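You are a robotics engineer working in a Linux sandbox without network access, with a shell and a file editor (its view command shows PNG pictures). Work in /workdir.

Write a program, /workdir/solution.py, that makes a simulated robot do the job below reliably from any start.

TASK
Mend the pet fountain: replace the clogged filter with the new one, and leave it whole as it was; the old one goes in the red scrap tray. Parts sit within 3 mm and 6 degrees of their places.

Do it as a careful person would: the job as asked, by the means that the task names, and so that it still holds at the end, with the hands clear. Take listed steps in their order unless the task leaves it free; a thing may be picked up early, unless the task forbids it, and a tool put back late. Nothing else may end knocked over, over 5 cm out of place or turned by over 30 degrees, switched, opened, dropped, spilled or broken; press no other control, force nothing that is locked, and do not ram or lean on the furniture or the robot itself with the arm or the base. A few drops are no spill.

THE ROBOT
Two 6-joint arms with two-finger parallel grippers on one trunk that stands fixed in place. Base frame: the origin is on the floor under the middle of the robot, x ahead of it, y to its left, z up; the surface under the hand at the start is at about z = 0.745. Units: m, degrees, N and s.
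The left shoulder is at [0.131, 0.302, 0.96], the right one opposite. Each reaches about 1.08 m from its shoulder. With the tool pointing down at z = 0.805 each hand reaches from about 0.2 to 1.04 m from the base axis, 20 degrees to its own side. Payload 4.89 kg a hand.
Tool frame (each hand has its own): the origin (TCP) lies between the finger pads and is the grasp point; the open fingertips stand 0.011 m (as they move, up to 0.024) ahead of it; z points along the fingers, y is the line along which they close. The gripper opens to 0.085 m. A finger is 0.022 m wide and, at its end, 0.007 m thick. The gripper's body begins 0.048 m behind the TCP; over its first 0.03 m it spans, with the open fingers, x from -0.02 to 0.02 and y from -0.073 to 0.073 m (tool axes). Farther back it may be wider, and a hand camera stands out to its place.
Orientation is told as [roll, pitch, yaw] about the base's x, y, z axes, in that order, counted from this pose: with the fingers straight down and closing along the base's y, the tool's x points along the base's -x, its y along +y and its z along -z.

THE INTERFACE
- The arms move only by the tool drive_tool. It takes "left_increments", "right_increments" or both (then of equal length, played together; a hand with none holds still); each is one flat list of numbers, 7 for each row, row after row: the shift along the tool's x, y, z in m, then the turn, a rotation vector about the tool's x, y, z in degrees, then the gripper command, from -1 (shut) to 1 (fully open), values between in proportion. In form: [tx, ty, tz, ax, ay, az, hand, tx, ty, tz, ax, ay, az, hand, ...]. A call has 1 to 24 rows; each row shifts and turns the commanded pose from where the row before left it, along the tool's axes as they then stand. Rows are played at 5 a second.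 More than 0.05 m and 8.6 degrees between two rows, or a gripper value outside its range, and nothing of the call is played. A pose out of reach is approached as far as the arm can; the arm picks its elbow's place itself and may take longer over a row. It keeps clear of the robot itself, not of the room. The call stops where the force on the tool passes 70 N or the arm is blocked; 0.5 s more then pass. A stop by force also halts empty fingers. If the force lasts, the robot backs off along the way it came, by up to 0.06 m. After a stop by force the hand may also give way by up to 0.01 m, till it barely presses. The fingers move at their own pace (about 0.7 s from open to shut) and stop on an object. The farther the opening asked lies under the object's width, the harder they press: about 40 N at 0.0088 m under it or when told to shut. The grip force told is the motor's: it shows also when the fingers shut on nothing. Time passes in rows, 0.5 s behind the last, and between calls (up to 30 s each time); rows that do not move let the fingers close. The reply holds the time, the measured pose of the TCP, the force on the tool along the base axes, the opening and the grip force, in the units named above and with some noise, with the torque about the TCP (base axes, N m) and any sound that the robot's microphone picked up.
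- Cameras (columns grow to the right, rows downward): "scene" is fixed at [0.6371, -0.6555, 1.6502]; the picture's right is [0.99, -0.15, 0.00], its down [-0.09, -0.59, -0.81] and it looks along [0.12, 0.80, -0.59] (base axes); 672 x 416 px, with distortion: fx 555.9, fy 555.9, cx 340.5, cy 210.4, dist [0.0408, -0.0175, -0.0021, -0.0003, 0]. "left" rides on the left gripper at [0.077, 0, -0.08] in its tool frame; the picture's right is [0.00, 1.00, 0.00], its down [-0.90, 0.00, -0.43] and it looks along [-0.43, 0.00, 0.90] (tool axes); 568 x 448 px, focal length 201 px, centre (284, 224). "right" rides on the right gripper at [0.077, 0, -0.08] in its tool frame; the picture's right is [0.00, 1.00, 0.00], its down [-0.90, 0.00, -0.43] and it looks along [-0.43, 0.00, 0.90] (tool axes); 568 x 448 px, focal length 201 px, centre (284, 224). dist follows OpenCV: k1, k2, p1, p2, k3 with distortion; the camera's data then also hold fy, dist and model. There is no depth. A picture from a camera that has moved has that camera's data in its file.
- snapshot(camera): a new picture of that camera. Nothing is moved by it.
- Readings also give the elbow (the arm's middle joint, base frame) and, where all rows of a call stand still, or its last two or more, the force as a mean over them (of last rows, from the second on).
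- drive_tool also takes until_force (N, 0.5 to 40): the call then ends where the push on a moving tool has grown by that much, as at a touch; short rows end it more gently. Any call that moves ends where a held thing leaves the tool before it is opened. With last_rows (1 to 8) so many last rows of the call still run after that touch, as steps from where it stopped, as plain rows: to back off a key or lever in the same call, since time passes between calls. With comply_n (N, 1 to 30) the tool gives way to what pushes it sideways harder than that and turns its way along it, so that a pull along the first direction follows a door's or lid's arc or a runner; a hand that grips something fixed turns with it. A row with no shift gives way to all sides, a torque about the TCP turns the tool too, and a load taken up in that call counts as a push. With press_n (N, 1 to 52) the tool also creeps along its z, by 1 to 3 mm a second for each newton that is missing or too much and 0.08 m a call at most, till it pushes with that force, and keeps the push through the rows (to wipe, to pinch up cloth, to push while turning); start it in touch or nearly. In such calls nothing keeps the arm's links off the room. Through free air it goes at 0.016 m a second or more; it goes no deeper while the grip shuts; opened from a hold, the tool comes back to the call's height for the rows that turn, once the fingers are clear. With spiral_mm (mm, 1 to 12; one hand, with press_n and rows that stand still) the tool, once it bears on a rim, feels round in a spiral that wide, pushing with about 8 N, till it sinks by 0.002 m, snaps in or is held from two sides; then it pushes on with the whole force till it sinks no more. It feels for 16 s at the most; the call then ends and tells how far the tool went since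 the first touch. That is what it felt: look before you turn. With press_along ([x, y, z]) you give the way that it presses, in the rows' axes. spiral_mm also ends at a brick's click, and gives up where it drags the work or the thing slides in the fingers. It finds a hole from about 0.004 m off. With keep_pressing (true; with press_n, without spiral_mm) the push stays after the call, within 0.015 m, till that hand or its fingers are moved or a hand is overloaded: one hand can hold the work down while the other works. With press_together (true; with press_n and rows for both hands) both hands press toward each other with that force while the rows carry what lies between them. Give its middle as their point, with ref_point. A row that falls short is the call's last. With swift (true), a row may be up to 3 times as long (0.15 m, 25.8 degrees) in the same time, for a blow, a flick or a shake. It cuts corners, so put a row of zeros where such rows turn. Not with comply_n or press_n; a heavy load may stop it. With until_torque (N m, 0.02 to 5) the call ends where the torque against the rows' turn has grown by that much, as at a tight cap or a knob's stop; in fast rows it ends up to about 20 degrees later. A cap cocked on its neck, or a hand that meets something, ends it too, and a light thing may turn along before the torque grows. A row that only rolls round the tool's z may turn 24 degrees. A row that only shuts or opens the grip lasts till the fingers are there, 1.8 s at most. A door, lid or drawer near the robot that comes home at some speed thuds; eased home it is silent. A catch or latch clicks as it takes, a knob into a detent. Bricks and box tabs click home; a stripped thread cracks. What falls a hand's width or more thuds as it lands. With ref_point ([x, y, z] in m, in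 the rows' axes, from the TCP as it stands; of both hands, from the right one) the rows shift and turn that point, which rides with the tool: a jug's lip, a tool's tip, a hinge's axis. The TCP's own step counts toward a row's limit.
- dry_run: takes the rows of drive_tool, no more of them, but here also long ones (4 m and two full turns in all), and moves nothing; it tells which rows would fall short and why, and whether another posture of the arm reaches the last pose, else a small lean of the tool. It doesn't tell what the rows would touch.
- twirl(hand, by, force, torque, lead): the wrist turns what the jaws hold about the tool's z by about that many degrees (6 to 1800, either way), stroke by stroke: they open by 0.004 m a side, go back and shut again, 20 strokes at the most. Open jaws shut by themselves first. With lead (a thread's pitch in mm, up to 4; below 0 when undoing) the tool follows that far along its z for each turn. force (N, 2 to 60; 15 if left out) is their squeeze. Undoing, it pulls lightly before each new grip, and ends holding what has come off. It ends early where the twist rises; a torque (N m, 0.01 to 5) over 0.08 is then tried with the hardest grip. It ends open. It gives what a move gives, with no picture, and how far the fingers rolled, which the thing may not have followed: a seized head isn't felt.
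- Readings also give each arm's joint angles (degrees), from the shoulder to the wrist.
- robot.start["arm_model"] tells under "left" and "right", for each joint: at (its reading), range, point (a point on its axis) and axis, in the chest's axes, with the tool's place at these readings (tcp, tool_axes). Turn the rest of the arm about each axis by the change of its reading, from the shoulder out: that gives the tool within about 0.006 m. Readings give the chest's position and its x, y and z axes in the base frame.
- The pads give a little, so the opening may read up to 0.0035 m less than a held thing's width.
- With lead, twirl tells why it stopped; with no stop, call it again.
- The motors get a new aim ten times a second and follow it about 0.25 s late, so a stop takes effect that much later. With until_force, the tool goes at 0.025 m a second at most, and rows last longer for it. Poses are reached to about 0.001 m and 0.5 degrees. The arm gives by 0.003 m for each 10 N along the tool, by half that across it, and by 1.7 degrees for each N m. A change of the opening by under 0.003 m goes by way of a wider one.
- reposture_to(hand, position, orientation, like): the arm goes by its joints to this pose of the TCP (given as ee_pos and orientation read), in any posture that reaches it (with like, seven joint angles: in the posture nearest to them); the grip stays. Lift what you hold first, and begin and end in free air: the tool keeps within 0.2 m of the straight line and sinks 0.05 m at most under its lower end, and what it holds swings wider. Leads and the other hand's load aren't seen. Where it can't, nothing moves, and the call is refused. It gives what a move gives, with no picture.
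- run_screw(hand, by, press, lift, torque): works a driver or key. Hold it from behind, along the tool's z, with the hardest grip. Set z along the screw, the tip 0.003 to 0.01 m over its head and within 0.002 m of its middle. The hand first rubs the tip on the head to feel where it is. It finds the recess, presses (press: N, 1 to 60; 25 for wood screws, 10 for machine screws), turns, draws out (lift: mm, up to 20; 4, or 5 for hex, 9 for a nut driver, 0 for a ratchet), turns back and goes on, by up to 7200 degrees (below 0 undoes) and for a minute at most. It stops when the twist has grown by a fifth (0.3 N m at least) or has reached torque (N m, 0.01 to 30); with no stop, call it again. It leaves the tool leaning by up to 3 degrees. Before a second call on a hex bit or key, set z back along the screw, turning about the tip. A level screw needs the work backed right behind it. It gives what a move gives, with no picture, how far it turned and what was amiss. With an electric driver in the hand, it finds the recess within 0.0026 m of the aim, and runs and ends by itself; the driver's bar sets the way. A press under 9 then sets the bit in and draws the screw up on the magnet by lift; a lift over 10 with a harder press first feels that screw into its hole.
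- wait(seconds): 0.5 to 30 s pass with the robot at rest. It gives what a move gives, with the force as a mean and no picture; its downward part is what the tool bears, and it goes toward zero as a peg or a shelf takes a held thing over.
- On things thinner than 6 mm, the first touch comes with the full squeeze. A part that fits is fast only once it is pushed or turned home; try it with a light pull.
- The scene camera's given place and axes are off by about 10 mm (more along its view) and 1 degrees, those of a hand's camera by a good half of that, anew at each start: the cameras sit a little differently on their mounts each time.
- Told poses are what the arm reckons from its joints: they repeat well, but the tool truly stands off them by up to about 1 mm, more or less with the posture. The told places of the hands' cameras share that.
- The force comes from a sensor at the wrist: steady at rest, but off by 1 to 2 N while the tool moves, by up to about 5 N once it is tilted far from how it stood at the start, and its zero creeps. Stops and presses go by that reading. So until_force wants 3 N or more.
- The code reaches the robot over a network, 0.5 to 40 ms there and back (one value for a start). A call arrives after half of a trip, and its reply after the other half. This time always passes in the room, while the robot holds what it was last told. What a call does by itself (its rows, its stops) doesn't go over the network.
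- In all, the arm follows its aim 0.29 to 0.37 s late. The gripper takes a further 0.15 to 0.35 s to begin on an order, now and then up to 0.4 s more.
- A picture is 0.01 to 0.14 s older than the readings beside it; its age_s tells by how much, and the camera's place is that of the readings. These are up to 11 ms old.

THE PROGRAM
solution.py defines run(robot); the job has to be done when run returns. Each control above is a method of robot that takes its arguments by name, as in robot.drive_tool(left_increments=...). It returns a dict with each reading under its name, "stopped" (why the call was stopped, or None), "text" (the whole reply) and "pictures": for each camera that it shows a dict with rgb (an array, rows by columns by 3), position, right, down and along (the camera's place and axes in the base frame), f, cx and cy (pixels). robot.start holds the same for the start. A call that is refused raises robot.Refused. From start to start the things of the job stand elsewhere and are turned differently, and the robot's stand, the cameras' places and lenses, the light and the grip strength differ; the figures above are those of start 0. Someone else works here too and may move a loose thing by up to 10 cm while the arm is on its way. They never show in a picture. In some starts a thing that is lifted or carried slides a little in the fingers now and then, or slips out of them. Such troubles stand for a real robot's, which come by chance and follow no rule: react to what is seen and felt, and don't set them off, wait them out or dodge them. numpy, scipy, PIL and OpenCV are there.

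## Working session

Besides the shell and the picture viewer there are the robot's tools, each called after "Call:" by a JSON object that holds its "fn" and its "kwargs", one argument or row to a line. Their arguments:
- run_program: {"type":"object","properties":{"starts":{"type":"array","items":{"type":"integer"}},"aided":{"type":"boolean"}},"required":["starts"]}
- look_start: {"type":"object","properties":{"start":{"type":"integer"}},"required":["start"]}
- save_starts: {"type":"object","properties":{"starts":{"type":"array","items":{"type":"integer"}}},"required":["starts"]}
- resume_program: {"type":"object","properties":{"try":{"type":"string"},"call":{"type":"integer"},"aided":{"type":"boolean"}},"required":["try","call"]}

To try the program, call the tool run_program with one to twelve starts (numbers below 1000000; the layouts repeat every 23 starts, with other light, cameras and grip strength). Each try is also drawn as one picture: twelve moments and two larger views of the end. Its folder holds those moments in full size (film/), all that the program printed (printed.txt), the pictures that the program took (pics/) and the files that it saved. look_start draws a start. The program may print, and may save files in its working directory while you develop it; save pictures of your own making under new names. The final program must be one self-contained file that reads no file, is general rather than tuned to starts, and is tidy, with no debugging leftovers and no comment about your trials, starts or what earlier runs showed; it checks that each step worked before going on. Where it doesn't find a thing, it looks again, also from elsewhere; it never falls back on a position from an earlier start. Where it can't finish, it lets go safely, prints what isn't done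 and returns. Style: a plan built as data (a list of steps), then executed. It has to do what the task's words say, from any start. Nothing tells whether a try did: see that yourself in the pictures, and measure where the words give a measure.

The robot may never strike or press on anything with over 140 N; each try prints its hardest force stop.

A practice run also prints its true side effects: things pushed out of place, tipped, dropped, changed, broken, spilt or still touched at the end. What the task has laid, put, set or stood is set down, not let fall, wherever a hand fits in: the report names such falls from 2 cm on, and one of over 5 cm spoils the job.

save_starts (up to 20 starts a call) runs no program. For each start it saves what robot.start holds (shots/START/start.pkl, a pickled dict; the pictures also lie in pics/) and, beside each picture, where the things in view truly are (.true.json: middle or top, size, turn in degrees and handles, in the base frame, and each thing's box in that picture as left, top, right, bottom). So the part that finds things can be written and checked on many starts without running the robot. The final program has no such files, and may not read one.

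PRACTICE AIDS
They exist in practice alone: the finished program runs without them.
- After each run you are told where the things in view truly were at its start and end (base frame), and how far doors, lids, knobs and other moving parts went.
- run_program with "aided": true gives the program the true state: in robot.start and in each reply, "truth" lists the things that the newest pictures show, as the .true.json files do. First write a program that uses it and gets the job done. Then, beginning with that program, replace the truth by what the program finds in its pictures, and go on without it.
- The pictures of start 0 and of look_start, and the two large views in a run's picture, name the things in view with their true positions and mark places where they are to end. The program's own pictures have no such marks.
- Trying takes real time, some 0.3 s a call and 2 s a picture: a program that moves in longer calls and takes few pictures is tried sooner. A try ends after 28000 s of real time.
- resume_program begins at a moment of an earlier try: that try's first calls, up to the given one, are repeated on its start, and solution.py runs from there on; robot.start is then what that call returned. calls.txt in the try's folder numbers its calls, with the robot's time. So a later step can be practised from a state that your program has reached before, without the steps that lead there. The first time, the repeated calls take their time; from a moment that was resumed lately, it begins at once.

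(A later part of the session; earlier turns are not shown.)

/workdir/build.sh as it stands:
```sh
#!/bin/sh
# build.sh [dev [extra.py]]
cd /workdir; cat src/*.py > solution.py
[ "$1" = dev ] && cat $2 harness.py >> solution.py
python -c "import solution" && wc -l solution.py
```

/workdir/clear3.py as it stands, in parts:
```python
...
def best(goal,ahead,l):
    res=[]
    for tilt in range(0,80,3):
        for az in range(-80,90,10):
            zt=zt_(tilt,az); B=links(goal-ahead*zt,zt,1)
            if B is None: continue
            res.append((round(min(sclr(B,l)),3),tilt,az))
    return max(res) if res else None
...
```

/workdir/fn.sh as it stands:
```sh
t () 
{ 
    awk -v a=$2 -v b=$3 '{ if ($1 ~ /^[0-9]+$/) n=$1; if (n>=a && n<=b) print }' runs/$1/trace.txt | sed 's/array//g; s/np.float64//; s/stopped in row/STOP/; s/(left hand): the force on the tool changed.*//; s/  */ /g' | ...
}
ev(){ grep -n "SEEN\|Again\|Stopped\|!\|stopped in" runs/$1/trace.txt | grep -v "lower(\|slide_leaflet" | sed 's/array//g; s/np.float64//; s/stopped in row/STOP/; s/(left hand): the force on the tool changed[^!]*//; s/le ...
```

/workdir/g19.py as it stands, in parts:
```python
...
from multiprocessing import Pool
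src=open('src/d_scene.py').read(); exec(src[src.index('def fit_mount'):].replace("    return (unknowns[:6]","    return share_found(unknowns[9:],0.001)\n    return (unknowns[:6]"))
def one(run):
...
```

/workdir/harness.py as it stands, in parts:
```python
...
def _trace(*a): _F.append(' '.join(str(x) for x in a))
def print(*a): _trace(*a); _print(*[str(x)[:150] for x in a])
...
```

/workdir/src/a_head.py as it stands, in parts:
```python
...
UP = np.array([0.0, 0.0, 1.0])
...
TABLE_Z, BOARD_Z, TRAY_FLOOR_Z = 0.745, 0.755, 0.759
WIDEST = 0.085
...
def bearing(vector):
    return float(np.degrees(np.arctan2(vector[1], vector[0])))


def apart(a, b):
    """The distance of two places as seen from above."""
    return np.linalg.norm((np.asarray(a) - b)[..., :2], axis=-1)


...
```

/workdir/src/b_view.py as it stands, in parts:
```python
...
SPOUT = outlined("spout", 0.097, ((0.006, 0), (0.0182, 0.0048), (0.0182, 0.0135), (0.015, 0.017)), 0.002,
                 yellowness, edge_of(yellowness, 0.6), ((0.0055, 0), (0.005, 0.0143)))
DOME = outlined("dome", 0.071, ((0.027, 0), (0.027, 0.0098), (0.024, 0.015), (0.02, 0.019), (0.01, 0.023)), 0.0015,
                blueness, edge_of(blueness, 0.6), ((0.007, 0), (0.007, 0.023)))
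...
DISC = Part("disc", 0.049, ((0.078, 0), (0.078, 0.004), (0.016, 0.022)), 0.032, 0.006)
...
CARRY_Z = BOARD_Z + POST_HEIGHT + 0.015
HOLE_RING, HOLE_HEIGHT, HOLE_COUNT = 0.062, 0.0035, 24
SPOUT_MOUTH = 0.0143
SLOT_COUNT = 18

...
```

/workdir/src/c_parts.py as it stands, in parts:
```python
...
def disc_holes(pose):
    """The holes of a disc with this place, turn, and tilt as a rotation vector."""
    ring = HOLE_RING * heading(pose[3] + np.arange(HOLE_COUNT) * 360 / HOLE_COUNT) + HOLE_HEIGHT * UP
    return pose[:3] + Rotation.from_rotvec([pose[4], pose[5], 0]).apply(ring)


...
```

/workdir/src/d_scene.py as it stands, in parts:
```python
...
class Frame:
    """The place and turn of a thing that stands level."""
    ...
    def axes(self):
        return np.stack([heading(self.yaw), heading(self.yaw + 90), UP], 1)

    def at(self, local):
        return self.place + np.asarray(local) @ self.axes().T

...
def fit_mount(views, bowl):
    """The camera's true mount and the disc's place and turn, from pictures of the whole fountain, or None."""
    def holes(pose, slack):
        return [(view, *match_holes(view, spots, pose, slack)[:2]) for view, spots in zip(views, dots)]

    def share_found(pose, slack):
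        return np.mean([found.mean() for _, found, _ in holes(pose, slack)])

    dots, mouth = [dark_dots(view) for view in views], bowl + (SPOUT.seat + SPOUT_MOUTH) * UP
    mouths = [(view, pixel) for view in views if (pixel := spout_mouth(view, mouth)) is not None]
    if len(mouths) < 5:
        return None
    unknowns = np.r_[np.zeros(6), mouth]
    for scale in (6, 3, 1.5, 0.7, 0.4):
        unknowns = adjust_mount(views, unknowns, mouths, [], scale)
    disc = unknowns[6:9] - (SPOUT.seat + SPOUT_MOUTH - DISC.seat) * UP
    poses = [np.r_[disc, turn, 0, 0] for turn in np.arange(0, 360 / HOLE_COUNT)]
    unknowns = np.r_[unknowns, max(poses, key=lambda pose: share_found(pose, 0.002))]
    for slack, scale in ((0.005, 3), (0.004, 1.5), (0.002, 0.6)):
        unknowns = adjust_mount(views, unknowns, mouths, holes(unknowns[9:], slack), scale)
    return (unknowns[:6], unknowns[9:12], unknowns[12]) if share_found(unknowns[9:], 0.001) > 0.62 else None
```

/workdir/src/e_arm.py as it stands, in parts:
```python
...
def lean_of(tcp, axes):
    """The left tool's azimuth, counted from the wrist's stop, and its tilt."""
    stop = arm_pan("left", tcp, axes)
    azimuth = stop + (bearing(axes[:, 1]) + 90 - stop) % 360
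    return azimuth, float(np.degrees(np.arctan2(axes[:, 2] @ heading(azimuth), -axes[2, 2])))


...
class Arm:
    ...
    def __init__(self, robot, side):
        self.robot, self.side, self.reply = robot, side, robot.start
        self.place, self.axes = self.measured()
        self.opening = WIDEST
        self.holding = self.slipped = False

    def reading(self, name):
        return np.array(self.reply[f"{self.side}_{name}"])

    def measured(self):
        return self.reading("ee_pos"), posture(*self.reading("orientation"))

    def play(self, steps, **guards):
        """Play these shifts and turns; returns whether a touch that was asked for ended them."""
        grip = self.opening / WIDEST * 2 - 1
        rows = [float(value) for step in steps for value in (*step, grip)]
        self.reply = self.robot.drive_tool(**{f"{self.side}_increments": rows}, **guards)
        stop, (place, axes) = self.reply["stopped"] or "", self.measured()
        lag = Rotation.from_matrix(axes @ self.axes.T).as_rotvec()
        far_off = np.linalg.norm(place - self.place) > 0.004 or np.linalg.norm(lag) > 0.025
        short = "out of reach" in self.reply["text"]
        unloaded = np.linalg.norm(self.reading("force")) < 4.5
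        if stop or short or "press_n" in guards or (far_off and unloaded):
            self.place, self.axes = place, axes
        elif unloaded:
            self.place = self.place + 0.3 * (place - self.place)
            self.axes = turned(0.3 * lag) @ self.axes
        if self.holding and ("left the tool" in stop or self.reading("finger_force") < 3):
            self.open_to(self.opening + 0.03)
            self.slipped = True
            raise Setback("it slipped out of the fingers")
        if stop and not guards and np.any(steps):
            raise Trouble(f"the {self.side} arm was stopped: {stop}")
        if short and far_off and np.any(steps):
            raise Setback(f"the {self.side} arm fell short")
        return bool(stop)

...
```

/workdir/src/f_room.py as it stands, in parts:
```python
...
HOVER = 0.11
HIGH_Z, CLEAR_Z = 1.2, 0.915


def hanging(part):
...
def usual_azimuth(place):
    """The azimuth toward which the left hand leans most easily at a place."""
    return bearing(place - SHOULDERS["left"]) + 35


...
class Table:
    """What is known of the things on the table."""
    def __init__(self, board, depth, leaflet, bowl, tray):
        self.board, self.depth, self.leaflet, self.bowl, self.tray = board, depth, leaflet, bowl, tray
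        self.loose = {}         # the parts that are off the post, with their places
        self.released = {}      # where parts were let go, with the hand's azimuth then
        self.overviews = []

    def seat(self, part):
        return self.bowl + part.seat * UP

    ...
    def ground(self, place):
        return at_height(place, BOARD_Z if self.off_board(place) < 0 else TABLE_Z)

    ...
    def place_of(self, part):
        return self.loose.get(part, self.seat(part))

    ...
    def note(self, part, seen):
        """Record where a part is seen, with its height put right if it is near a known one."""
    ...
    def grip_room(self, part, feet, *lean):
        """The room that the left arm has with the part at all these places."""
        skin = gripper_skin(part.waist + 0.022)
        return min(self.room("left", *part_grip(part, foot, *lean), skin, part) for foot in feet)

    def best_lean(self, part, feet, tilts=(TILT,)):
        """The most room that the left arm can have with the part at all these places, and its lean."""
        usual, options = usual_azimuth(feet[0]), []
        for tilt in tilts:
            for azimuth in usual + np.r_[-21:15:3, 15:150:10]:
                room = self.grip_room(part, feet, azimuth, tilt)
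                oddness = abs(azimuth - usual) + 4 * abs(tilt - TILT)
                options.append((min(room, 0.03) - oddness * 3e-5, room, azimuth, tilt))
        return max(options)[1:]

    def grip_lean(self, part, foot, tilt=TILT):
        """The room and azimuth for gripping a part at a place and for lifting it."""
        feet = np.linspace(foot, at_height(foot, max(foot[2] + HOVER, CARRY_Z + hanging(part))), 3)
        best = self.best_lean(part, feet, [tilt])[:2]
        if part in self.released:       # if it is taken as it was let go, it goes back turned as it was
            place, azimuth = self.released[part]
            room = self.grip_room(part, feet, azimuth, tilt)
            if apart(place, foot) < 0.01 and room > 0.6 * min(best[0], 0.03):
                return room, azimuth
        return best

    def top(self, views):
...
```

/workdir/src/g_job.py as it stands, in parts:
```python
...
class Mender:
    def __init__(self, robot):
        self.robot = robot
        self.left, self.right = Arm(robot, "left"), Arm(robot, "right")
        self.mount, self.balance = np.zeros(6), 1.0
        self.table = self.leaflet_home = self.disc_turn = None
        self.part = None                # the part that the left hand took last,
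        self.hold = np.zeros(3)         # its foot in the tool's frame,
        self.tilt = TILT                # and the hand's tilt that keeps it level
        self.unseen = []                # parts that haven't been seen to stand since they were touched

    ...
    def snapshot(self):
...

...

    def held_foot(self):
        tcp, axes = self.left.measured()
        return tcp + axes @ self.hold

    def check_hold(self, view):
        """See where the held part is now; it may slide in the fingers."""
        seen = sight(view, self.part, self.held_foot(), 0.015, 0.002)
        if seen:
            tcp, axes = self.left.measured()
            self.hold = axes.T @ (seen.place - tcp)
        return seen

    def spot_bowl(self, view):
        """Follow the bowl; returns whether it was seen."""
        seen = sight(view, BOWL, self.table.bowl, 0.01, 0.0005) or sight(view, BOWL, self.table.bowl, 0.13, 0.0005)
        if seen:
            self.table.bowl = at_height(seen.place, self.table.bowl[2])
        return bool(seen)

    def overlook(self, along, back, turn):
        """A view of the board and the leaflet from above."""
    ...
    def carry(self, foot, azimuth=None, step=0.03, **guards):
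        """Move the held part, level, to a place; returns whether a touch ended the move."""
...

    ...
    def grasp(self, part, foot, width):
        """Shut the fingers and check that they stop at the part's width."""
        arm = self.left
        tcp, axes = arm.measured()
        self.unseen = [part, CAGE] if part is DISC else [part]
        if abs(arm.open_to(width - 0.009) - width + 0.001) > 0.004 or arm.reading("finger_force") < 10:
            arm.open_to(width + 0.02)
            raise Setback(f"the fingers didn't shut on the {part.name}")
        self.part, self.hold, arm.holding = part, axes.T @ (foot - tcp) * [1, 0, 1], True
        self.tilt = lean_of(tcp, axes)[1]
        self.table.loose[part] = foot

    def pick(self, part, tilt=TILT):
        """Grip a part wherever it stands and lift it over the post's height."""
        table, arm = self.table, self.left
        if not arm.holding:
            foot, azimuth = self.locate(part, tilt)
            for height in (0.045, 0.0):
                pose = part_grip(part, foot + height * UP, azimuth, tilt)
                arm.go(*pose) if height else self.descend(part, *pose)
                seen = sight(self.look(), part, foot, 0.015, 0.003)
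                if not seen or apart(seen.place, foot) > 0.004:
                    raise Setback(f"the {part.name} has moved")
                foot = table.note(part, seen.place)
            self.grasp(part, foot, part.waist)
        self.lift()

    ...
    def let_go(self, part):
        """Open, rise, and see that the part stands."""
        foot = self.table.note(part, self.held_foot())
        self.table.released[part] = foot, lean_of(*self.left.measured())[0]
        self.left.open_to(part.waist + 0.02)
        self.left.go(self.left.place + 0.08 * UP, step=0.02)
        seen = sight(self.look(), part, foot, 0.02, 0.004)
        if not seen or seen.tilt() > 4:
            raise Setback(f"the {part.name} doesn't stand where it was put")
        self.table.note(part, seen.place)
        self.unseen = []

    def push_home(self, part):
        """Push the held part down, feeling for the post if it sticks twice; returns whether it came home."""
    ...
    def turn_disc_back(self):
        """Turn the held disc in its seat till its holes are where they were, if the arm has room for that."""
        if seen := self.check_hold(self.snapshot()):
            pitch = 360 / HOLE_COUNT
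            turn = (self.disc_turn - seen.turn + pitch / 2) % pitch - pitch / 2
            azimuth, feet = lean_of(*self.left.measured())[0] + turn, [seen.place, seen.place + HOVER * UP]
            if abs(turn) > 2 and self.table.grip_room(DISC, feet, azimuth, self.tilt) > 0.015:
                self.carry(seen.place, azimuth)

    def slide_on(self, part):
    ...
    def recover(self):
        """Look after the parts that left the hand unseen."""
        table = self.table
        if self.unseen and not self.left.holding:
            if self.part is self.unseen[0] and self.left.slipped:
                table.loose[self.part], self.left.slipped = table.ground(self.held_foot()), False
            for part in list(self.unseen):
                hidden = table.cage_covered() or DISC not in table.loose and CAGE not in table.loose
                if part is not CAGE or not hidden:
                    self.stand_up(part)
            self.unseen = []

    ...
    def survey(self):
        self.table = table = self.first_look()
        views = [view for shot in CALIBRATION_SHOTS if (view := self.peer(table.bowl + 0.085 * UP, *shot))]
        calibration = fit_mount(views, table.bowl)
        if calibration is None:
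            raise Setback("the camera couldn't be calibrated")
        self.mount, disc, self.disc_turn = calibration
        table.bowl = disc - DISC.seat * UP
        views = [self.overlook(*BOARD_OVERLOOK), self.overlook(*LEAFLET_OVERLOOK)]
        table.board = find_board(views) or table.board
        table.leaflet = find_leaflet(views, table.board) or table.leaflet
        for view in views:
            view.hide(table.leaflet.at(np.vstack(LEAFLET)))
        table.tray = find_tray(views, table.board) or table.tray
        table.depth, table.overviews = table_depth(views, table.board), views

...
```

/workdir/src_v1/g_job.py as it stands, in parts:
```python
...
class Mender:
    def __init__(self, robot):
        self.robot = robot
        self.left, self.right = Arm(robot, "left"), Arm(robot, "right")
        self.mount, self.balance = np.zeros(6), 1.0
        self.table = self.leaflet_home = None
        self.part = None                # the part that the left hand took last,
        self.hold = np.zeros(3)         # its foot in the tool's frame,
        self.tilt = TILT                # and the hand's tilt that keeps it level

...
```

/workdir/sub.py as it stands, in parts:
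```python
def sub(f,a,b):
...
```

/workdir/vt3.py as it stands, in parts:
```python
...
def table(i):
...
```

```bash
cd /workdir && python - <<'EOF'
from sub import sub
sub('e_arm.py','''        self.holding = self.slipped = False

''','''        self.holding = self.slipped = False
        self.spin = 0.0         # how far the hand has turned a held thing about the vertical

''')
sub('e_arm.py','''        grip = self.opening / WIDEST * 2 - 1
''','''        grip, before = self.opening / WIDEST * 2 - 1, self.measured()[1]
''')
sub('e_arm.py','''        if self.holding and ("left the tool" in stop''','''        if self.holding:
            self.spin += wrapped(bearing(axes[:, 1]) - bearing(before[:, 1]))
        if self.holding and ("left the tool" in stop''')
sub('a_head.py','''def apart(a, b):''','''def wrapped(angle, period=360):
    return (angle + period / 2) % period - period / 2


def apart(a, b):''')
sub('b_view.py','''HOLE_RING, HOLE_HEIGHT, HOLE_COUNT = 0.062, 0.0035, 24
''','''HOLE_RING, HOLE_HEIGHT, HOLE_COUNT = 0.062, 0.0035, 24
HOLE_PITCH = 360 / HOLE_COUNT
''')
sub('c_parts.py','np.arange(HOLE_COUNT) * 360 / HOLE_COUNT','np.arange(HOLE_COUNT) * HOLE_PITCH')
sub('d_scene.py','np.arange(0, 360 / HOLE_COUNT)','np.arange(HOLE_PITCH)')
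sub('f_room.py','''HIGH_Z, CLEAR_Z = 1.2, 0.915
''','''HIGH_Z, CLEAR_Z = 1.2, 0.915
SWINGS = np.r_[-21:15:3, 15:150:10]     # the left hand's azimuths from the usual one; below them is the wrist's stop
''')
sub('f_room.py','usual + np.r_[-21:15:3, 15:150:10]:','usual + SWINGS:')
sub('f_room.py','''        self.released = {}      # where parts were let go, with the hand's azimuth then
''','''        self.released = {}      # the hand's azimuth when each part left it
''')
sub('f_room.py','''        if part in self.released:       # if it is taken as it was let go, it goes back turned as it was
            place, azimuth = self.released[part]
            room = self.grip_room(part, feet, azimuth, tilt)
            if apart(place, foot) < 0.01 and room > 0.6 * min(best[0], 0.03):
                return room, azimuth
        return best
''','''        if part in self.released and apart(self.place_of(part), foot) < 0.01:
            # Taken as it was let go, it goes back turned as it was.
            azimuth = max(self.released[part], usual_azimuth(foot) + SWINGS[0])
            if (room := self.grip_room(part, feet, azimuth, tilt)) > 0.6 * min(best[0], 0.03):
                return room, azimuth
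        return best
''')
sub('g_job.py','''        self.table = self.leaflet_home = self.disc_turn = None
''','''        self.table = self.leaflet_home = None
        self.disc_home = self.disc_turn = None      # the azimuth of one of the disc's holes, at first and now
''')
sub('g_job.py','''            self.hold = axes.T @ (seen.place - tcp)
        return seen
''','''            self.hold = axes.T @ (seen.place - tcp)
            self.count_turn(self.part, seen)
        return seen

    def count_turn(self, part, seen):
        """Follow the disc's turn: it turns with the hand that holds it, and its holes show the rest."""
        if part is DISC:
            if self.part is DISC:
                self.disc_turn, self.left.spin = self.disc_turn + self.left.spin, 0.0
            self.disc_turn += wrapped(seen.turn - self.disc_turn, HOLE_PITCH)
''')
sub('g_job.py','''        self.tilt = lean_of(tcp, axes)[1]
''','''        self.tilt, arm.spin = lean_of(tcp, axes)[1], 0.0
''')
sub('g_job.py','''                foot = table.note(part, seen.place)
            self.grasp''','''                foot = table.note(part, seen.place)
                self.count_turn(part, seen)
            self.grasp''')
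sub('g_job.py','''        self.table.released[part] = foot, lean_of(*self.left.measured())[0]
''','''        self.table.released[part] = self.azimuth()
''')
sub('g_job.py','''        self.table.note(part, seen.place)
        self.unseen = []
''','''        self.table.note(part, seen.place)
        self.count_turn(part, seen)
        self.unseen = []
''')
sub('g_job.py','''    def held_foot(self):
''','''    def azimuth(self):
        return lean_of(*self.left.measured())[0]

    def held_foot(self):
''')
sub('g_job.py','''        """Turn the held disc in its seat till its holes are where they were, if the arm has room for that."""
        if seen := self.check_hold(self.snapshot()):
            pitch = 360 / HOLE_COUNT
            turn = (self.disc_turn - seen.turn + pitch / 2) % pitch - pitch / 2
            azimuth, feet = lean_of(*self.left.measured())[0] + turn, [seen.place, seen.place + HOVER * UP]
            if abs(turn) > 2 and self.table.grip_room(DISC, feet, azimuth, self.tilt) > 0.015:
                self.carry(seen.place, azimuth)
''','''        """Turn the held disc in its seat to where it was; if the arm has no room for that, some holes less."""
        if seen := self.check_hold(self.snapshot()):
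            wanted = self.azimuth() + wrapped(self.disc_home - self.disc_turn)
            feet, least = [seen.place, seen.place + HOVER * UP], usual_azimuth(seen.place) + SWINGS[0]
            for azimuth in wanted + HOLE_PITCH * np.array(sorted(range(-12, 13), key=abs)):
                if abs(azimuth - self.azimuth()) < 2:
                    return
                if least < azimuth < least + 75 and self.table.grip_room(DISC, feet, azimuth, self.tilt) > 0.015:
                    self.carry(seen.place, azimuth, turn=4)
                    return
''')
sub('g_job.py','''                table.loose[self.part], self.left.slipped = table.ground(self.held_foot()), False
''','''                table.loose[self.part], self.left.slipped = table.ground(self.held_foot()), False
                table.released[self.part] = self.azimuth()
''')
sub('g_job.py','''        self.mount, disc, self.disc_turn = calibration
        table.bowl = disc - DISC.seat * UP
''','''        self.mount, disc, self.disc_home = calibration
        table.bowl, self.disc_turn = disc - DISC.seat * UP, self.disc_home
''')
EOF
cat >> harness.py <<'EOF'
if hasattr(Mender,'count_turn'):
    _ct=Mender.count_turn
    def _ct2(self,part,seen):
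        _ct(self,part,seen)
        if part is DISC: _trace('      TURN %.1f az %.1f holding %s'%(self.disc_turn-self.disc_home,self.azimuth(),self.left.holding))
    Mender.count_turn=_ct2
EOF
./build.sh && awk 'length>120' src/*.py; cat > y15.py <<'EOF'
from solution import *
for bowl,bo in (((0.884,0.233),(0.909,0.209)),((0.919,0.198),(0.944,0.174)),((0.742,0.446),(0.767,0.421)),((0.849,0.339),(0.874,0.315))):
    board=Frame(np.r_[bo,TABLE_Z],45.); 
    t=Table(board,0.56,Frame(board.at([0.125,0.425,0]),45.),np.r_[bowl,BOARD_Z],Frame(board.at([0.27,0.02,0]),45.))
    t.loose={DOME:board.at([-0.2,0,0.01]),SPOUT:board.at([-0.2,0.1,0.01])}
    f=t.seat(DISC); u=usual_azimuth(f)
    print(round(u),[(a,round(1000*t.grip_room(DISC,[f,f+HOVER*UP],u+a,30))) for a in range(-25,70,5)])
EOF
python y15.py
```

```text
1890 solution.py
22 [(-25, -4000), (-20, -4000), (-15, -18), (-10, -14), (-5, -9), (0, -5), (5, 0), (10, 5), (15, 9), (20, 14), (25, 19), (30, 24), (35, 29), (40, 34), (45, 40), (50, 46), (55, 53), (60, 60), (65, 68)]
21 [(-25, -4000), (-20, -4000), (-15, -38), (-10, -34), (-5, -29), (0, -25), (5, -21), (10, -16), (15, -11), (20, -6), (25, -1), (30, 5), (35, 11), (40, 17), (45, 25), (50, 33), (55, 28), (60, -19), (65, -67)]
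37 [(-25, -4000), (-20, -4000), (-15, 73), (-10, 73), (-5, 73), (0, 73), (5, 73), (10, 73), (15, 73), (20, 73), (25, 73), (30, 73), (35, 73), (40, 73), (45, 73), (50, 73), (55, 73), (60, 73), (65, 73)]
29 [(-25, -4000), (-20, -4000), (-15, 52), (-10, 56), (-5, 61), (0, 65), (5, 68), (10, 72), (15, 73), (20, 73), (25, 73), (30, 73), (35, 73), (40, 73), (45, 73), (50, 73), (55, 73), (60, 73), (65, 73)]
```

```bash
cd /workdir && ./build.sh dev
```

```text
1951 solution.py
```

Call:
{"fn": "run_program", "kwargs": {
  "starts": [231,233,236,202,239,240,241,242,243,244,245,246]
}}

```text
start 231: the program ran to its end; ended at 467 s after 290 calls; force stops 0; side effects: none; picture: runs/043_start231/film.png
truly, at the start (base frame, m): new filter middle [0.717, 0.045, 0.764], turned 49.0 degrees; drinking disc middle [0.884, 0.233, 0.815], turned 45.0 degrees; blue fountain dome middle [0.884, 0.233, 0.837], turned 45.0 degrees; yellow spout middle [0.884, 0.233, 0.86], turned 45.0 degrees; pet scrap top [1.085, 0.414, 0.759], turned 45.0 degrees; pet fountain leaflet middle [0.702, 0.493, 0.878], turned 30.0 degrees
truly, at the end (base frame, m): drinking disc middle [0.886, 0.236, 0.815], turned -165.0 degrees; blue fountain dome middle [0.886, 0.236, 0.837], turned 45.0 degrees; yellow spout middle [0.886, 0.235, 0.86], turned 45.0 degrees; clogged filter middle [1.07, 0.4, 0.768], turned 50.0 degrees; pet scrap top [1.085, 0.414, 0.759], turned 45.0 degrees
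Again: take off the disc, as it slipped out of the fingers.
The fountain is whole, with the new filter; the clogged one lies in the scrap tray.

start 233: the program ran to its end; ended at 340 s after 234 calls; force stops 0; side effects: none; picture: runs/043_start233/film.png
truly, at the start (base frame, m): new filter middle [0.668, 0.024, 0.764], turned -165.0 degrees; drinking disc middle [0.884, 0.233, 0.815], turned 45.0 degrees; blue fountain dome middle [0.884, 0.233, 0.837], turned 45.0 degrees; yellow spout middle [0.884, 0.233, 0.86], turned 45.0 degrees; pet scrap top [1.085, 0.414, 0.759], turned 45.0 degrees
truly, at the end (base frame, m): drinking disc middle [0.884, 0.233, 0.815], turned 45.0 degrees; blue fountain dome middle [0.884, 0.232, 0.837], turned 43.0 degrees; yellow spout middle [0.883, 0.233, 0.86], turned 44.0 degrees; clogged filter middle [1.07, 0.4, 0.768], turned 50.0 degrees; pet scrap top [1.085, 0.414, 0.759], turned 45.0 degrees
The fountain is whole, with the new filter; the clogged one lies in the scrap tray.

start 236: the program ran to its end; ended at 311 s after 205 calls; force stops 0; side effects: none; picture: runs/043_start236/film.png
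truly, at the start (base frame, m): new filter middle [0.766, 0.063, 0.764], turned 59.0 degrees; drinking disc middle [0.884, 0.234, 0.815], turned 45.0 degrees; blue fountain dome middle [0.884, 0.234, 0.837], turned 45.0 degrees; yellow spout middle [0.884, 0.234, 0.86], turned 45.0 degrees; pet scrap top [1.085, 0.414, 0.759], turned 45.0 degrees; pet fountain leaflet middle [0.714, 0.507, 0.878], turned 61.0 degrees
truly, at the end (base frame, m): drinking disc middle [0.884, 0.234, 0.815], turned 45.0 degrees; blue fountain dome middle [0.883, 0.234, 0.837], turned 41.0 degrees; yellow spout middle [0.884, 0.234, 0.86], turned 45.0 degrees; clogged filter middle [1.068, 0.401, 0.768], turned 50.0 degrees; pet scrap top [1.084, 0.415, 0.759], turned 45.0 degrees
The fountain is whole, with the new filter; the clogged one lies in the scrap tray.

start 202: the program ran to its end; ended at 334 s after 226 calls; force stops 0; side effects: none; picture: runs/043_start202/film.png
truly, at the start (base frame, m): new filter middle [0.671, 0.091, 0.764], turned -131.0 degrees; drinking disc middle [0.884, 0.233, 0.815], turned 45.0 degrees; blue fountain dome middle [0.884, 0.233, 0.837], turned 45.0 degrees; yellow spout middle [0.884, 0.233, 0.86], turned 45.0 degrees; pet scrap top [1.085, 0.414, 0.759], turned 45.0 degrees; pet fountain leaflet middle [0.692, 0.452, 0.878], turned 49.0 degrees
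truly, at the end (base frame, m): drinking disc middle [0.885, 0.234, 0.815], turned 44.0 degrees; blue fountain dome middle [0.884, 0.233, 0.837], turned 44.0 degrees; yellow spout middle [0.884, 0.233, 0.86], turned 46.0 degrees; clogged filter middle [1.069, 0.399, 0.768], turned 50.0 degrees; pet scrap top [1.084, 0.415, 0.759], turned 45.0 degrees
The fountain is whole, with the new filter; the clogged one lies in the scrap tray.

start 239: the program ran to its end; ended at 395 s after 280 calls; force stops 0; side effects: none; picture: runs/043_start239/film.png
truly, at the start (base frame, m): new filter middle [0.766, 0.021, 0.764], turned 34.0 degrees; drinking disc middle [0.884, 0.233, 0.815], turned 45.0 degrees; blue fountain dome middle [0.884, 0.233, 0.837], turned 45.0 degrees; yellow spout middle [0.884, 0.233, 0.86], turned 45.0 degrees; pet scrap top [1.085, 0.414, 0.759], turned 45.0 degrees
truly, at the end (base frame, m): drinking disc middle [0.885, 0.234, 0.815], turned 45.0 degrees; blue fountain dome middle [0.885, 0.233, 0.837], turned 45.0 degrees; yellow spout middle [0.884, 0.233, 0.86], turned 45.0 degrees; clogged filter middle [1.07, 0.399, 0.768], turned 47.0 degrees; pet scrap top [1.085, 0.414, 0.759], turned 45.0 degrees
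Again: lay the clogged filter in the scrap tray, as it slipped out of the fingers.
Again: fit the new filter, as it slipped out of the fingers.
Again: fit the cage, as it slipped out of the fingers.
The fountain is whole, with the new filter; the clogged one lies in the scrap tray.

start 240: the program ran to its end; ended at 347 s after 239 calls; force stops 0; side effects: none; picture: runs/043_start240/film.png
truly, at the start (base frame, m): new filter middle [0.829, -0.027, 0.764], turned -26.0 degrees; drinking disc middle [0.884, 0.233, 0.815], turned 45.0 degrees; blue fountain dome middle [0.884, 0.233, 0.837], turned 45.0 degrees; yellow spout middle [0.884, 0.233, 0.86], turned 45.0 degrees; pet scrap top [1.085, 0.414, 0.759], turned 45.0 degrees; pet fountain leaflet middle [0.691, 0.455, 0.878], turned 45.0 degrees
truly, at the end (base frame, m): drinking disc middle [0.883, 0.233, 0.815], turned 45.0 degrees; blue fountain dome middle [0.884, 0.232, 0.837], turned 44.0 degrees; yellow spout middle [0.884, 0.233, 0.86], turned 46.0 degrees; clogged filter middle [1.067, 0.4, 0.768], turned 50.0 degrees; pet scrap top [1.084, 0.415, 0.759], turned 45.0 degrees
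The fountain is whole, with the new filter; the clogged one lies in the scrap tray.

start 241: the program ran to its end; ended at 306 s after 197 calls; force stops 0; side effects: none; picture: runs/043_start241/film.png
truly, at the start (base frame, m): new filter middle [0.667, 0.021, 0.764], turned 55.0 degrees; drinking disc middle [0.884, 0.234, 0.815], turned 45.0 degrees; blue fountain dome middle [0.884, 0.234, 0.837], turned 45.0 degrees; yellow spout middle [0.884, 0.234, 0.86], turned 45.0 degrees; pet scrap top [1.085, 0.414, 0.759], turned 45.0 degrees
truly, at the end (base frame, m): drinking disc middle [0.884, 0.234, 0.815], turned 44.0 degrees; blue fountain dome middle [0.884, 0.234, 0.837], turned 44.0 degrees; yellow spout middle [0.884, 0.234, 0.86], turned 45.0 degrees; clogged filter middle [1.069, 0.399, 0.768], turned 50.0 degrees; pet scrap top [1.085, 0.414, 0.759], turned 45.0 degrees
The fountain is whole, with the new filter; the clogged one lies in the scrap tray.

start 242: the program ran to its end; ended at 355 s after 233 calls; force stops 0; side effects: none; picture: runs/043_start242/film.png
truly, at the start (base frame, m): new filter middle [0.728, -0.066, 0.764], turned -82.0 degrees; drinking disc middle [0.884, 0.233, 0.815], turned 45.0 degrees; blue fountain dome middle [0.884, 0.233, 0.837], turned 45.0 degrees; yellow spout middle [0.884, 0.233, 0.86], turned 45.0 degrees; pet scrap top [1.085, 0.414, 0.759], turned 45.0 degrees
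truly, at the end (base frame, m): drinking disc middle [0.884, 0.231, 0.815], turned 45.0 degrees; blue fountain dome middle [0.884, 0.232, 0.837], turned 45.0 degrees; yellow spout middle [0.883, 0.232, 0.86], turned 43.0 degrees; clogged filter middle [1.068, 0.399, 0.768], turned 50.0 degrees; pet scrap top [1.084, 0.415, 0.759], turned 45.0 degrees
The fountain is whole, with the new filter; the clogged one lies in the scrap tray.

start 243: the program ran to its end; ended at 364 s after 238 calls; force stops 0; side effects: none; picture: runs/043_start243/film.png
truly, at the start (base frame, m): new filter middle [0.709, 0.122, 0.764], turned -22.0 degrees; drinking disc middle [0.884, 0.233, 0.815], turned 45.0 degrees; blue fountain dome middle [0.884, 0.233, 0.837], turned 45.0 degrees; yellow spout middle [0.884, 0.233, 0.86], turned 45.0 degrees; pet scrap top [1.085, 0.414, 0.759], turned 45.0 degrees
truly, at the end (base frame, m): drinking disc middle [0.888, 0.236, 0.815], turned 44.0 degrees; blue fountain dome middle [0.887, 0.235, 0.837], turned 44.0 degrees; yellow spout middle [0.887, 0.236, 0.86], turned 44.0 degrees; clogged filter middle [1.071, 0.4, 0.768], turned 50.0 degrees; pet scrap top [1.085, 0.414, 0.759], turned 45.0 degrees
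The fountain is whole, with the new filter; the clogged one lies in the scrap tray.

start 244: the program ran to its end; ended at 376 s after 254 calls; force stops 0; side effects: none; picture: runs/043_start244/film.png
truly, at the start (base frame, m): new filter middle [0.815, -0.025, 0.764], turned -122.0 degrees; drinking disc middle [0.919, 0.198, 0.815], turned 45.0 degrees; blue fountain dome middle [0.919, 0.198, 0.837], turned 45.0 degrees; yellow spout middle [0.919, 0.198, 0.86], turned 45.0 degrees; pet scrap top [1.121, 0.378, 0.759], turned 45.0 degrees; pet fountain leaflet middle [0.741, 0.442, 0.878], turned 48.0 degrees
truly, at the end (base frame, m): drinking disc middle [0.92, 0.198, 0.815], turned -30.0 degrees; blue fountain dome middle [0.92, 0.197, 0.837], turned 45.0 degrees; yellow spout middle [0.919, 0.198, 0.86], turned 45.0 degrees; clogged filter middle [1.106, 0.363, 0.768], turned 38.0 degrees; pet scrap top [1.121, 0.378, 0.759], turned 45.0 degrees
Again: take off the disc, as the disc doesn't stand where it was put.
The fountain is whole, with the new filter; the clogged one lies in the scrap tray.

start 245: the program ran to its end; ended at 388 s after 261 calls; force stops 0; side effects: none; picture: runs/043_start245/film.png
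truly, at the start (base frame, m): new filter middle [0.825, -0.023, 0.764], turned 101.0 degrees; drinking disc middle [0.884, 0.233, 0.815], turned 45.0 degrees; blue fountain dome middle [0.884, 0.233, 0.837], turned 45.0 degrees; yellow spout middle [0.884, 0.233, 0.86], turned 45.0 degrees; pet scrap top [1.085, 0.414, 0.759], turned 45.0 degrees
truly, at the end (base frame, m): drinking disc middle [0.884, 0.234, 0.815], turned -1.0 degrees; blue fountain dome middle [0.883, 0.234, 0.837], turned 43.0 degrees; yellow spout middle [0.883, 0.233, 0.86], turned 44.0 degrees; clogged filter middle [1.069, 0.4, 0.768], turned 50.0 degrees; pet scrap top [1.084, 0.414, 0.759], turned 45.0 degrees
Again: fit the disc, as the disc has moved.
The fountain is whole, with the new filter; the clogged one lies in the scrap tray.

start 246: the program ran to its end; ended at 415 s after 300 calls; force stops 0; side effects: none; picture: runs/043_start246/film.png
truly, at the start (base frame, m): new filter middle [0.641, -0.026, 0.754], turned -72.0 degrees; drinking disc middle [0.884, 0.234, 0.815], turned 45.0 degrees; blue fountain dome middle [0.884, 0.234, 0.837], turned 45.0 degrees; yellow spout middle [0.884, 0.234, 0.86], turned 45.0 degrees; pet scrap top [1.085, 0.414, 0.759], turned 45.0 degrees
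truly, at the end (base frame, m): drinking disc middle [0.884, 0.234, 0.815], turned 44.0 degrees; blue fountain dome middle [0.884, 0.234, 0.837], turned 44.0 degrees; yellow spout middle [0.884, 0.234, 0.86], turned 44.0 degrees; clogged filter middle [1.069, 0.401, 0.768], turned 50.0 degrees; pet scrap top [1.084, 0.415, 0.759], turned 45.0 degrees
The fountain is whole, with the new filter; the clogged one lies in the scrap tray.
```

```bash
cd /workdir && . ./fn.sh; for r in 231 244 245 243 233 236; do echo "== $r"; grep -n "TURN\|Again\|turn_disc_back" runs/043_start$r/trace.txt | cut -c1-150; done
```

```text
== 231
80:      TURN 0.1 az 25.2 holding False
83:      TURN 0.1 az 25.2 holding False
88:Again: take off the disc, as it slipped out of the fingers.
239:      TURN -1.6 az 15.8 holding False
242:      TURN -1.5 az 15.8 holding False
249:      TURN 7.7 az 25.3 holding True
253:      TURN 8.0 az 25.3 holding True
256:      TURN 8.2 az 25.3 holding True
260:      TURN 8.1 az 25.3 holding True
261:238 388.2 l fit(disc)/slide_on(disc)/turn_disc_back/carry [0.8826, 0.2349, 0.8362] F [-1.5, -1.3, -0.2] w 0.0321 22.8  
265:      TURN -0.3 az 17.2 holding False
== 244
83:      TURN -0.0 az 45.8 holding False
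86:      TURN -0.1 az 45.8 holding False
91:      TURN -1.2 az 44.3 holding True
97:Again: take off the disc, as the disc doesn't stand where it was put.
206:      TURN -7.9 az 44.2 holding False
209:      TURN -7.9 az 44.3 holding False
214:      TURN -6.7 az 45.4 holding True
218:      TURN -6.7 az 45.4 holding True
223:      TURN -5.8 az 45.3 holding True
224:200 294.4 l fit(disc)/slide_on(disc)/turn_disc_back/carry [0.9173, 0.1948, 0.836] F [0.1, -0.2, 1.9] w 0.0316 25.4  
228:      TURN -0.1 az 50.9 holding False
== 245
80:      TURN -0.1 az 22.2 holding False
83:      TURN -0.1 az 22.2 holding False
88:      TURN -0.1 az 22.3 holding True
94:      TURN -0.3 az 22.2 holding False
138:      TURN -0.3 az 22.0 holding False
141:      TURN -0.3 az 21.9 holding False
146:      TURN 38.7 az 60.9 holding True
152:      TURN 38.0 az 60.8 holding False
179:Again: fit the disc, as the disc has moved.
219:      TURN -52.4 az 60.8 holding False
222:      TURN -52.4 az 60.8 holding False
227:      TURN -90.9 az 22.3 holding True
231:      TURN -90.9 az 22.3 holding True
235:      TURN -91.3 az 22.3 holding True
236:207 308.8 l fit(disc)/slide_on(disc)/turn_disc_back/carry [0.8821, 0.23, 0.8358] F [0.6, 1.6, -1.4] w 0.0316 19.4  
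240:      TURN -46.4 az 68.4 holding False
== 243
84:      TURN -0.1 az 22.4 holding False
87:      TURN -0.2 az 22.4 holding False
92:      TURN -17.4 az 5.1 holding True
98:      TURN -17.4 az 5.1 holding False
183:      TURN -17.3 az 5.3 holding False
186:      TURN -17.1 az 5.3 holding False
191:      TURN -0.4 az 22.3 holding True
195:      TURN -0.3 az 22.2 holding True
199:      TURN -1.1 az 22.3 holding True
203:      TURN -0.7 az 22.3 holding False
== 233
80:      TURN 0.1 az 22.2 holding False
83:      TURN 0.1 az 22.2 holding False
88:      TURN -14.6 az 7.7 holding True
94:      TURN -14.6 az 7.7 holding False
138:      TURN -14.6 az 7.7 holding False
141:      TURN -14.5 az 7.7 holding False
146:      TURN 27.7 az 50.2 holding True
152:      TURN 27.6 az 50.2 holding False
179:      TURN 27.5 az 50.3 holding False
182:      TURN 27.5 az 50.3 holding False
189:      TURN -0.9 az 21.9 holding True
193:      TURN -0.8 az 22.0 holding True
198:      TURN -2.0 az 22.1 holding True
199:178 258.4 l fit(disc)/slide_on(disc)/turn_disc_back/carry [0.8808, 0.2316, 0.8357] F [0.4, 0.2, 0.2] w 0.0316 24.9  
203:      TURN -0.0 az 24.1 holding False
== 236
80:      TURN -0.0 az 22.2 holding False
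83:      TURN -0.1 az 22.2 holding False
90:      TURN 37.2 az 59.4 holding True
96:      TURN 37.1 az 59.5 holding False
144:      TURN 37.0 az 59.6 holding False
147:      TURN 37.0 az 59.6 holding False
152:      TURN -16.4 az 6.2 holding True
158:      TURN -0.6 az 22.0 holding True
162:      TURN -0.4 az 22.1 holding True
165:      TURN -0.4 az 22.1 holding True
169:      TURN -0.5 az 22.2 holding True
173:      TURN -0.5 az 22.2 holding False
```

```bash
cd /workdir && . ./fn.sh; grep -n "sight bowl" runs/043_start243/trace.txt | sed 's/array//g; s/np.float64//' | cut -c1-130; ev 043_start243 180
```

```text
37:      sight bowl [0.884 0.234 0.756] 0.01 -> (([0.8851, 0.2342, 0.7559]), 0.87, 0.0, 0.0)
42:      sight bowl [0.885 0.234 0.756] 0.01 -> (([0.884 , 0.2346, 0.7558]), 1.0, 0.0, 0.0)
59:      sight bowl [0.884 0.235 0.756] 0.01 -> (([0.8837, 0.2346, 0.7559]), 1.0, 0.0, 0.0)
80:      sight bowl [0.884 0.235 0.756] 0.01 -> (([0.8836, 0.2346, 0.7557]), 1.0, 0.0, 0.0)
101:      sight bowl [0.884 0.235 0.756] 0.01 -> (([0.8838, 0.2347, 0.7559]), 0.97, 0.0, 0.0)
118:      sight bowl [0.884 0.235 0.756] 0.01 -> (([0.8838, 0.2351, 0.756 ]), 0.94, 0.0, 0.0)
148:      sight bowl [0.884 0.235 0.756] 0.01 -> (([0.8839, 0.2346, 0.756 ]), 0.87, 0.0, 0.0)
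151:      sight bowl [0.884 0.235 0.756] 0.01 -> (([0.8837, 0.2346, 0.7562]), 0.88, 0.0, 0.0)
169:      sight bowl [0.884 0.235 0.756] 0.01 -> (([0.8836, 0.2351, 0.756 ]), 0.93, 0.0, 0.0)
192:      sight bowl [0.884 0.235 0.756] 0.01 -> (([0.8872, 0.2365, 0.7559]), 0.99, 0.0, 0.0)
219:      sight bowl [0.887 0.236 0.756] 0.01 -> (([0.8871, 0.2365, 0.7557]), 0.99, 0.0, 0.0)
236:      sight bowl [0.887 0.237 0.756] 0.01 -> (([0.8868, 0.2361, 0.7558]), 0.98, 0.0, 0.0)
239:      sight bowl [0.887 0.236 0.756] 0.01 -> (([0.8869, 0.2362, 0.7559]), 0.97, 0.0, 0.0)
 49 77.8 l take_off(spout)/pick(spout)/lift/carry [0.8805, 0.2314, 0.9024] F [1.5, 0.1, -0.4] !heard: pop
122 180.6 l scrap(clogged)/carry [1.0687, 0.3981, 0.7875] F [1.4, 0.1, 1.0] {'until_force': 3} STOP 12 
141 204.8 l fit(new)/slide_on(new)/push_home(new) [0.8807, 0.2319, 0.8093] F [1.1, 0.5, 2.0] {'until_force': 8} STOP 21 
158 228.1 l fit_cage/fit(cage)/slide_on(cage)/push_home(cage) [0.8818, 0.2329, 0.8547] F [-0.8, -1.1, 1.6] {'until_force': 8} STOP 14 
159 229.2 l fit_cage/fit(cage)/slide_on(cage)/push_home(cage) [0.8814, 0.2327, 0.8541] F [-1.8, -1.5, 0.1] {'until_force': 8} STOP 3 
160 252.8 l fit_cage/fit(cage)/slide_on(cage)/push_home(cage) [0.8829, 0.2345, 0.8046] F [5.4, 1.8, 8.4] {'press_n': 8, 'spiral_mm': 4, 'press_along': [-0.5045276238150191, 0.00301
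179 278.6 l fit(disc)/slide_on(disc)/push_home(disc) [0.8842, 0.2342, 0.836] F [1.8, 0.2, 1.4] {'until_force': 8} STOP 24 
200 306.4 l fit(dome)/slide_on(dome)/push_home(dome) [0.8858, 0.2346, 0.8511] F [1.0, -0.2, 1.7] {'until_force': 8} STOP 12 
218 327.1 l fit(spout)/slide_on(spout)/push_home(spout) [0.8827, 0.233, 0.8795] F [0.6, 0.1, 0.7] {'until_force': 15} STOP 7 !heard: snap
```

```bash
cd /workdir && sed -n '86,205p' runs/043_start244/trace.txt | sed 's/array//g; s/np.float64//; s/stopped in row/STOP/; s/(left hand): the force on the tool changed.*//; s/  */ /g' | cut -c1-170 | head -64
```

```text
 TURN -0.1 az 45.8 holding False
 83 127.6 l take_off(disc)/pick(disc)/grasp(disc)/open_to [0.9157, 0.195, 0.8371] F [0.6, 0.8, 1.4] w 0.032 21.6 
 84 129.7 l take_off(disc)/pick(disc)/lift/carry [0.9166, 0.1948, 0.9412] F [1.6, 0.9, -0.1] w 0.032 21.3 
 85 131.7 l take_off(disc)/lower(disc)/bring/travel [0.7216, 0.0933, 0.9414] F [0.9, 0.8, 0.0] w 0.032 21.1 
 sight disc [0.725 0.097 0.909] 0.015 -> (([0.7246, 0.0965, 0.9087]), (1.0), 0.1, -1.3)
 TURN -1.2 az 44.3 holding True
 87 133.3 l take_off(disc)/lower(disc)/carry [0.7213, 0.0926, 0.8726] F [1.2, 0.6, 0.3] w 0.032 21.4 
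 88 136.3 l take_off(disc)/lower(disc)/carry [0.7215, 0.0935, 0.8221] F [1.3, 1.2, -0.1] w 0.032 21.2 {'until_force': 3} STOP 13 
 89 137.8 l take_off(disc)/let_go(disc)/open_to [0.7215, 0.0936, 0.8221] F [1.2, 1.0, 1.5] w 0.0524 0.1 
 90 139.3 l take_off(disc)/let_go(disc) [0.7215, 0.0939, 0.9016] F [1.2, 0.7, 1.3] w 0.0524 0.1 
 sight disc [0.725 0.097 0.789] 0.02 -> None
Again: take off the disc, as the disc doesn't stand where it was put.
 92 140.3 l recover(disc)/stand_up(disc)/search(disc)/peer/travel [0.7215, 0.0937, 0.9147] F [1.2, 0.9, 1.0] w 0.0524 0.0 
 93 142.2 l recover(disc)/stand_up(disc)/search(disc)/peer/travel [0.6703, 0.0882, 1.0058] F [1.4, 0.9, 1.6] w 0.0524 0.1 
 sight bowl [0.919 0.199 0.755] 0.01 -> (([0.9201, 0.198 , 0.7556]), 0.92, 0.0, 0.0)
 sight disc [0.92 0.198 0.804] 0.01 -> None
 sight disc [0.725 0.097 0.755] 0.25 -> (([0.7228, 0.0973, 0.7824]), (1.0), 22.1, 1.2)
 sight disc [0.92 0.198 0.804] 0.09 -> None
 sight disc [0.725 0.097 0.789] 0.25 -> (([0.7228, 0.0973, 0.7824]), (1.0), 22.1, 1.2)
 95 145.2 l recover(disc)/stand_up(disc)/search(disc)/scan(disc)/inspect(disc)/peer/travel [0.6904, 0.0775, 0.9151] F [0.7, 1.1, 1.6] w 0.0524 0.1 
 96 146.1 l recover(disc)/stand_up(disc)/search(disc)/scan(disc)/inspect(disc)/peer/travel [0.6906, 0.0775, 0.8776] F [1.0, 0.3, 1.6] w 0.0524 0.1 
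 98 148.9 l recover(disc)/stand_up(disc)/move_out(disc)/travel [0.6904, 0.0777, 0.9145] F [1.0, 0.8, 1.1] w 0.0485 0.0 
 99 150.6 l recover(disc)/stand_up(disc)/move_out(disc)/travel [0.7163, 0.0877, 0.915] F [0.6, 0.6, 0.7] w 0.0485 0.1 
100 151.4 l recover(disc)/stand_up(disc)/move_out(disc)/travel [0.7166, 0.0872, 0.8773] F [0.7, 0.2, 0.4] w 0.0485 0.1 
101 154.5 l recover(disc)/stand_up(disc)/move_out(disc)/descend(disc) [0.717, 0.0868, 0.8184] F [0.5, 0.5, 0.8] w 0.0485 0.0 {'until_force': 6} 
102 156.6 l recover(disc)/stand_up(disc)/move_out(disc)/grasp(disc)/open_to [0.717, 0.0868, 0.8183] F [0.5, 0.3, 0.8] w 0.0313 25.8 
103 158.6 l recover(disc)/stand_up(disc)/move_out(disc)/travel [0.7165, 0.0872, 0.993] F [0.5, 0.3, -0.9] w 0.0308 25.1 
104 161.9 l recover(disc)/stand_up(disc)/move_out(disc)/travel [0.6065, -0.0957, 0.9934] F [0.5, 0.4, -1.3] w 0.0308 25.1 
105 163.3 l recover(disc)/stand_up(disc)/move_out(disc)/travel [0.6057, -0.0956, 0.8457] F [0.0, 0.2, -1.0] w 0.0308 24.7 
106 167.2 l recover(disc)/stand_up(disc)/move_out(disc) [0.6058, -0.0959, 0.787] F [0.0, 0.2, 0.4] w 0.0308 25.4 {'until_force': 3} STOP 17 
107 168.7 l recover(disc)/stand_up(disc)/move_out(disc)/open_to [0.6058, -0.0958, 0.787] F [0.3, -0.1, -0.5] w 0.0576 0.1 
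108 170.2 l recover(disc)/stand_up(disc)/move_out(disc) [0.6056, -0.0955, 0.8675] F [0.0, -0.4, -0.7] w 0.0576 0.1 
109 171.3 l recover(disc)/stand_up(disc)/search(disc)/peer/travel [0.6057, -0.0955, 0.9156] F [0.5, 0.2, -0.4] w 0.0576 0.0 
110 173.3 l recover(disc)/stand_up(disc)/search(disc)/peer/travel [0.5455, -0.0841, 0.9956] F [0.4, 1.0, 1.9] w 0.0576 0.1 
 sight bowl [0.92 0.198 0.755] 0.01 -> (([0.9207, 0.1981, 0.7557]), 0.93, 0.0, 0.0)
 sight disc [0.921 0.198 0.804] 0.01 -> None
 sight disc [ 0.6 -0.093 0.745] 0.25 -> (([ 0.602 , -0.0939, 0.7451]), (1.0), 0.5, 6.9)
 sight disc [0.921 0.198 0.804] 0.09 -> None
 sight disc [ 0.6 -0.093 0.779] 0.25 -> (([ 0.602 , -0.0939, 0.7451]), (1.0), 0.5, 6.9)
112 176.1 l recover(disc)/stand_up(disc)/search(disc)/scan(disc)/inspect(disc)/peer/travel [0.5684, -0.0886, 0.9143] F [0.3, 1.2, 2.0] w 0.0576 0.0 
113 177.2 l recover(disc)/stand_up(disc)/search(disc)/scan(disc)/inspect(disc)/peer/travel [0.5683, -0.0887, 0.8405] F [0.5, 1.0, 1.7] w 0.0576 0.1 
115 179.3 l recover(cage)/stand_up(cage)/search(cage)/peer/travel [0.5685, -0.0885, 0.9147] F [0.4, 0.7, 1.7] w 0.0576 0.0 
116 181.2 l recover(cage)/stand_up(cage)/search(cage)/peer/travel [0.6699, 0.0883, 1.0057] F [1.0, 0.9, 1.9] w 0.0576 0.0 
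 sight bowl [0.921 0.198 0.755] 0.01 -> (([0.9202, 0.198 , 0.7556]), 0.87, 0.0, 0.0)
 sight cage [0.92 0.198 0.77 ] 0.01 -> None
 sight cage [0.725 0.097 0.755] 0.25 -> (([0.7473, 0.1335, 0.753 ]), 1.0, 0.0, 0.0)
 sight cage [0.92 0.198 0.804] 0.09 -> None
118 184.9 l recover(cage)/stand_up(cage)/search(cage)/scan(cage)/inspect(cage)/peer/travel [0.7265, 0.1066, 0.9149] F [0.8, 0.6, 1.4] w 0.0576 0.0 
119 186.0 l recover(cage)/stand_up(cage)/search(cage)/scan(cage)/inspect(cage)/peer/travel [0.7267, 0.1065, 0.8542] F [1.4, 0.6, 1.1] w 0.0576 0.0 
121 187.2 l recover(cage)/stand_up(cage)/search(cage)/scan(cage)/inspect(cage)/peer/travel [0.7264, 0.1065, 0.9151] F [1.5, 0.5, 0.8] w 0.0576 0.1 
122 189.0 l recover(cage)/stand_up(cage)/search(cage)/scan(cage)/inspect(cage)/peer/travel [0.6196, 0.1058, 0.9154] F [1.1, 1.2, 2.2] w 0.0576 0.0 
123 190.3 l recover(cage)/stand_up(cage)/search(cage)/scan(cage)/inspect(cage)/peer/travel [0.6201, 0.1056, 0.8032] F [0.8, 0.9, 2.5] w 0.0576 0.0 
125 191.7 l recover(cage)/stand_up(cage)/search(cage)/scan(cage)/inspect(cage)/peer/travel [0.6205, 0.1057, 0.9142] F [1.1, 1.2, 1.7] w 0.0576 0.0 
126 193.3 l recover(cage)/stand_up(cage)/search(cage)/scan(cage)/inspect(cage)/peer/travel [0.7677, 0.0228, 0.915] F [0.5, 0.5, 0.7] w 0.0576 0.1 
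127 194.6 l recover(cage)/stand_up(cage)/search(cage)/scan(cage)/inspect(cage)/peer/travel [0.7679, 0.0234, 0.8273] F [0.4, 0.1, 1.3] w 0.0576 0.0 
129 198.7 l scrap(clogged)/pick(clogged)/locate(clogged)/travel [0.7675, 0.0236, 0.9147] F [0.2, 0.6, 0.8] w 0.0683 0.1 
130 200.5 l scrap(clogged)/pick(clogged)/locate(clogged)/travel [0.9139, 0.1952, 0.9191] F [1.0, 1.0, 2.7] w 0.0683 0.1 
 sight bowl [0.92 0.198 0.755] 0.01 -> (([0.9193, 0.1986, 0.7556]), 0.87, 0.0, 0.0)
 sight clogged filter [0.919 0.199 0.782] 0.02 -> (([0.9195, 0.1987, 0.7823]), 0.59, 0.0, 0.0)
132 201.7 l scrap(clogged)/pick(clogged) [0.9126, 0.195, 0.8541] F [1.2, 1.1, 2.6] w 0.0683 0.0 
 sight clogged filter [0.919 0.199 0.782] 0.015 -> (([0.9191, 0.1983, 0.7815]), 0.82, 0.0, 0.0)
134 204.4 l scrap(clogged)/pick(clogged)/descend(clogged) [0.9123, 0.1955, 0.8077] F [1.6, 1.4, 2.7] w 0.0683 0.1 {'until_force': 6} 
 sight clogged filter [0.919 0.198 0.782] 0.015 -> (([0.9188, 0.1983, 0.7821]), 0.87, 0.0, 0.0)
136 206.6 l scrap(clogged)/pick(clogged)/grasp(clogged)/open_to [0.9122, 0.1955, 0.8078] F [1.3, 1.4, 2.6] w 0.0452 24.8 
```

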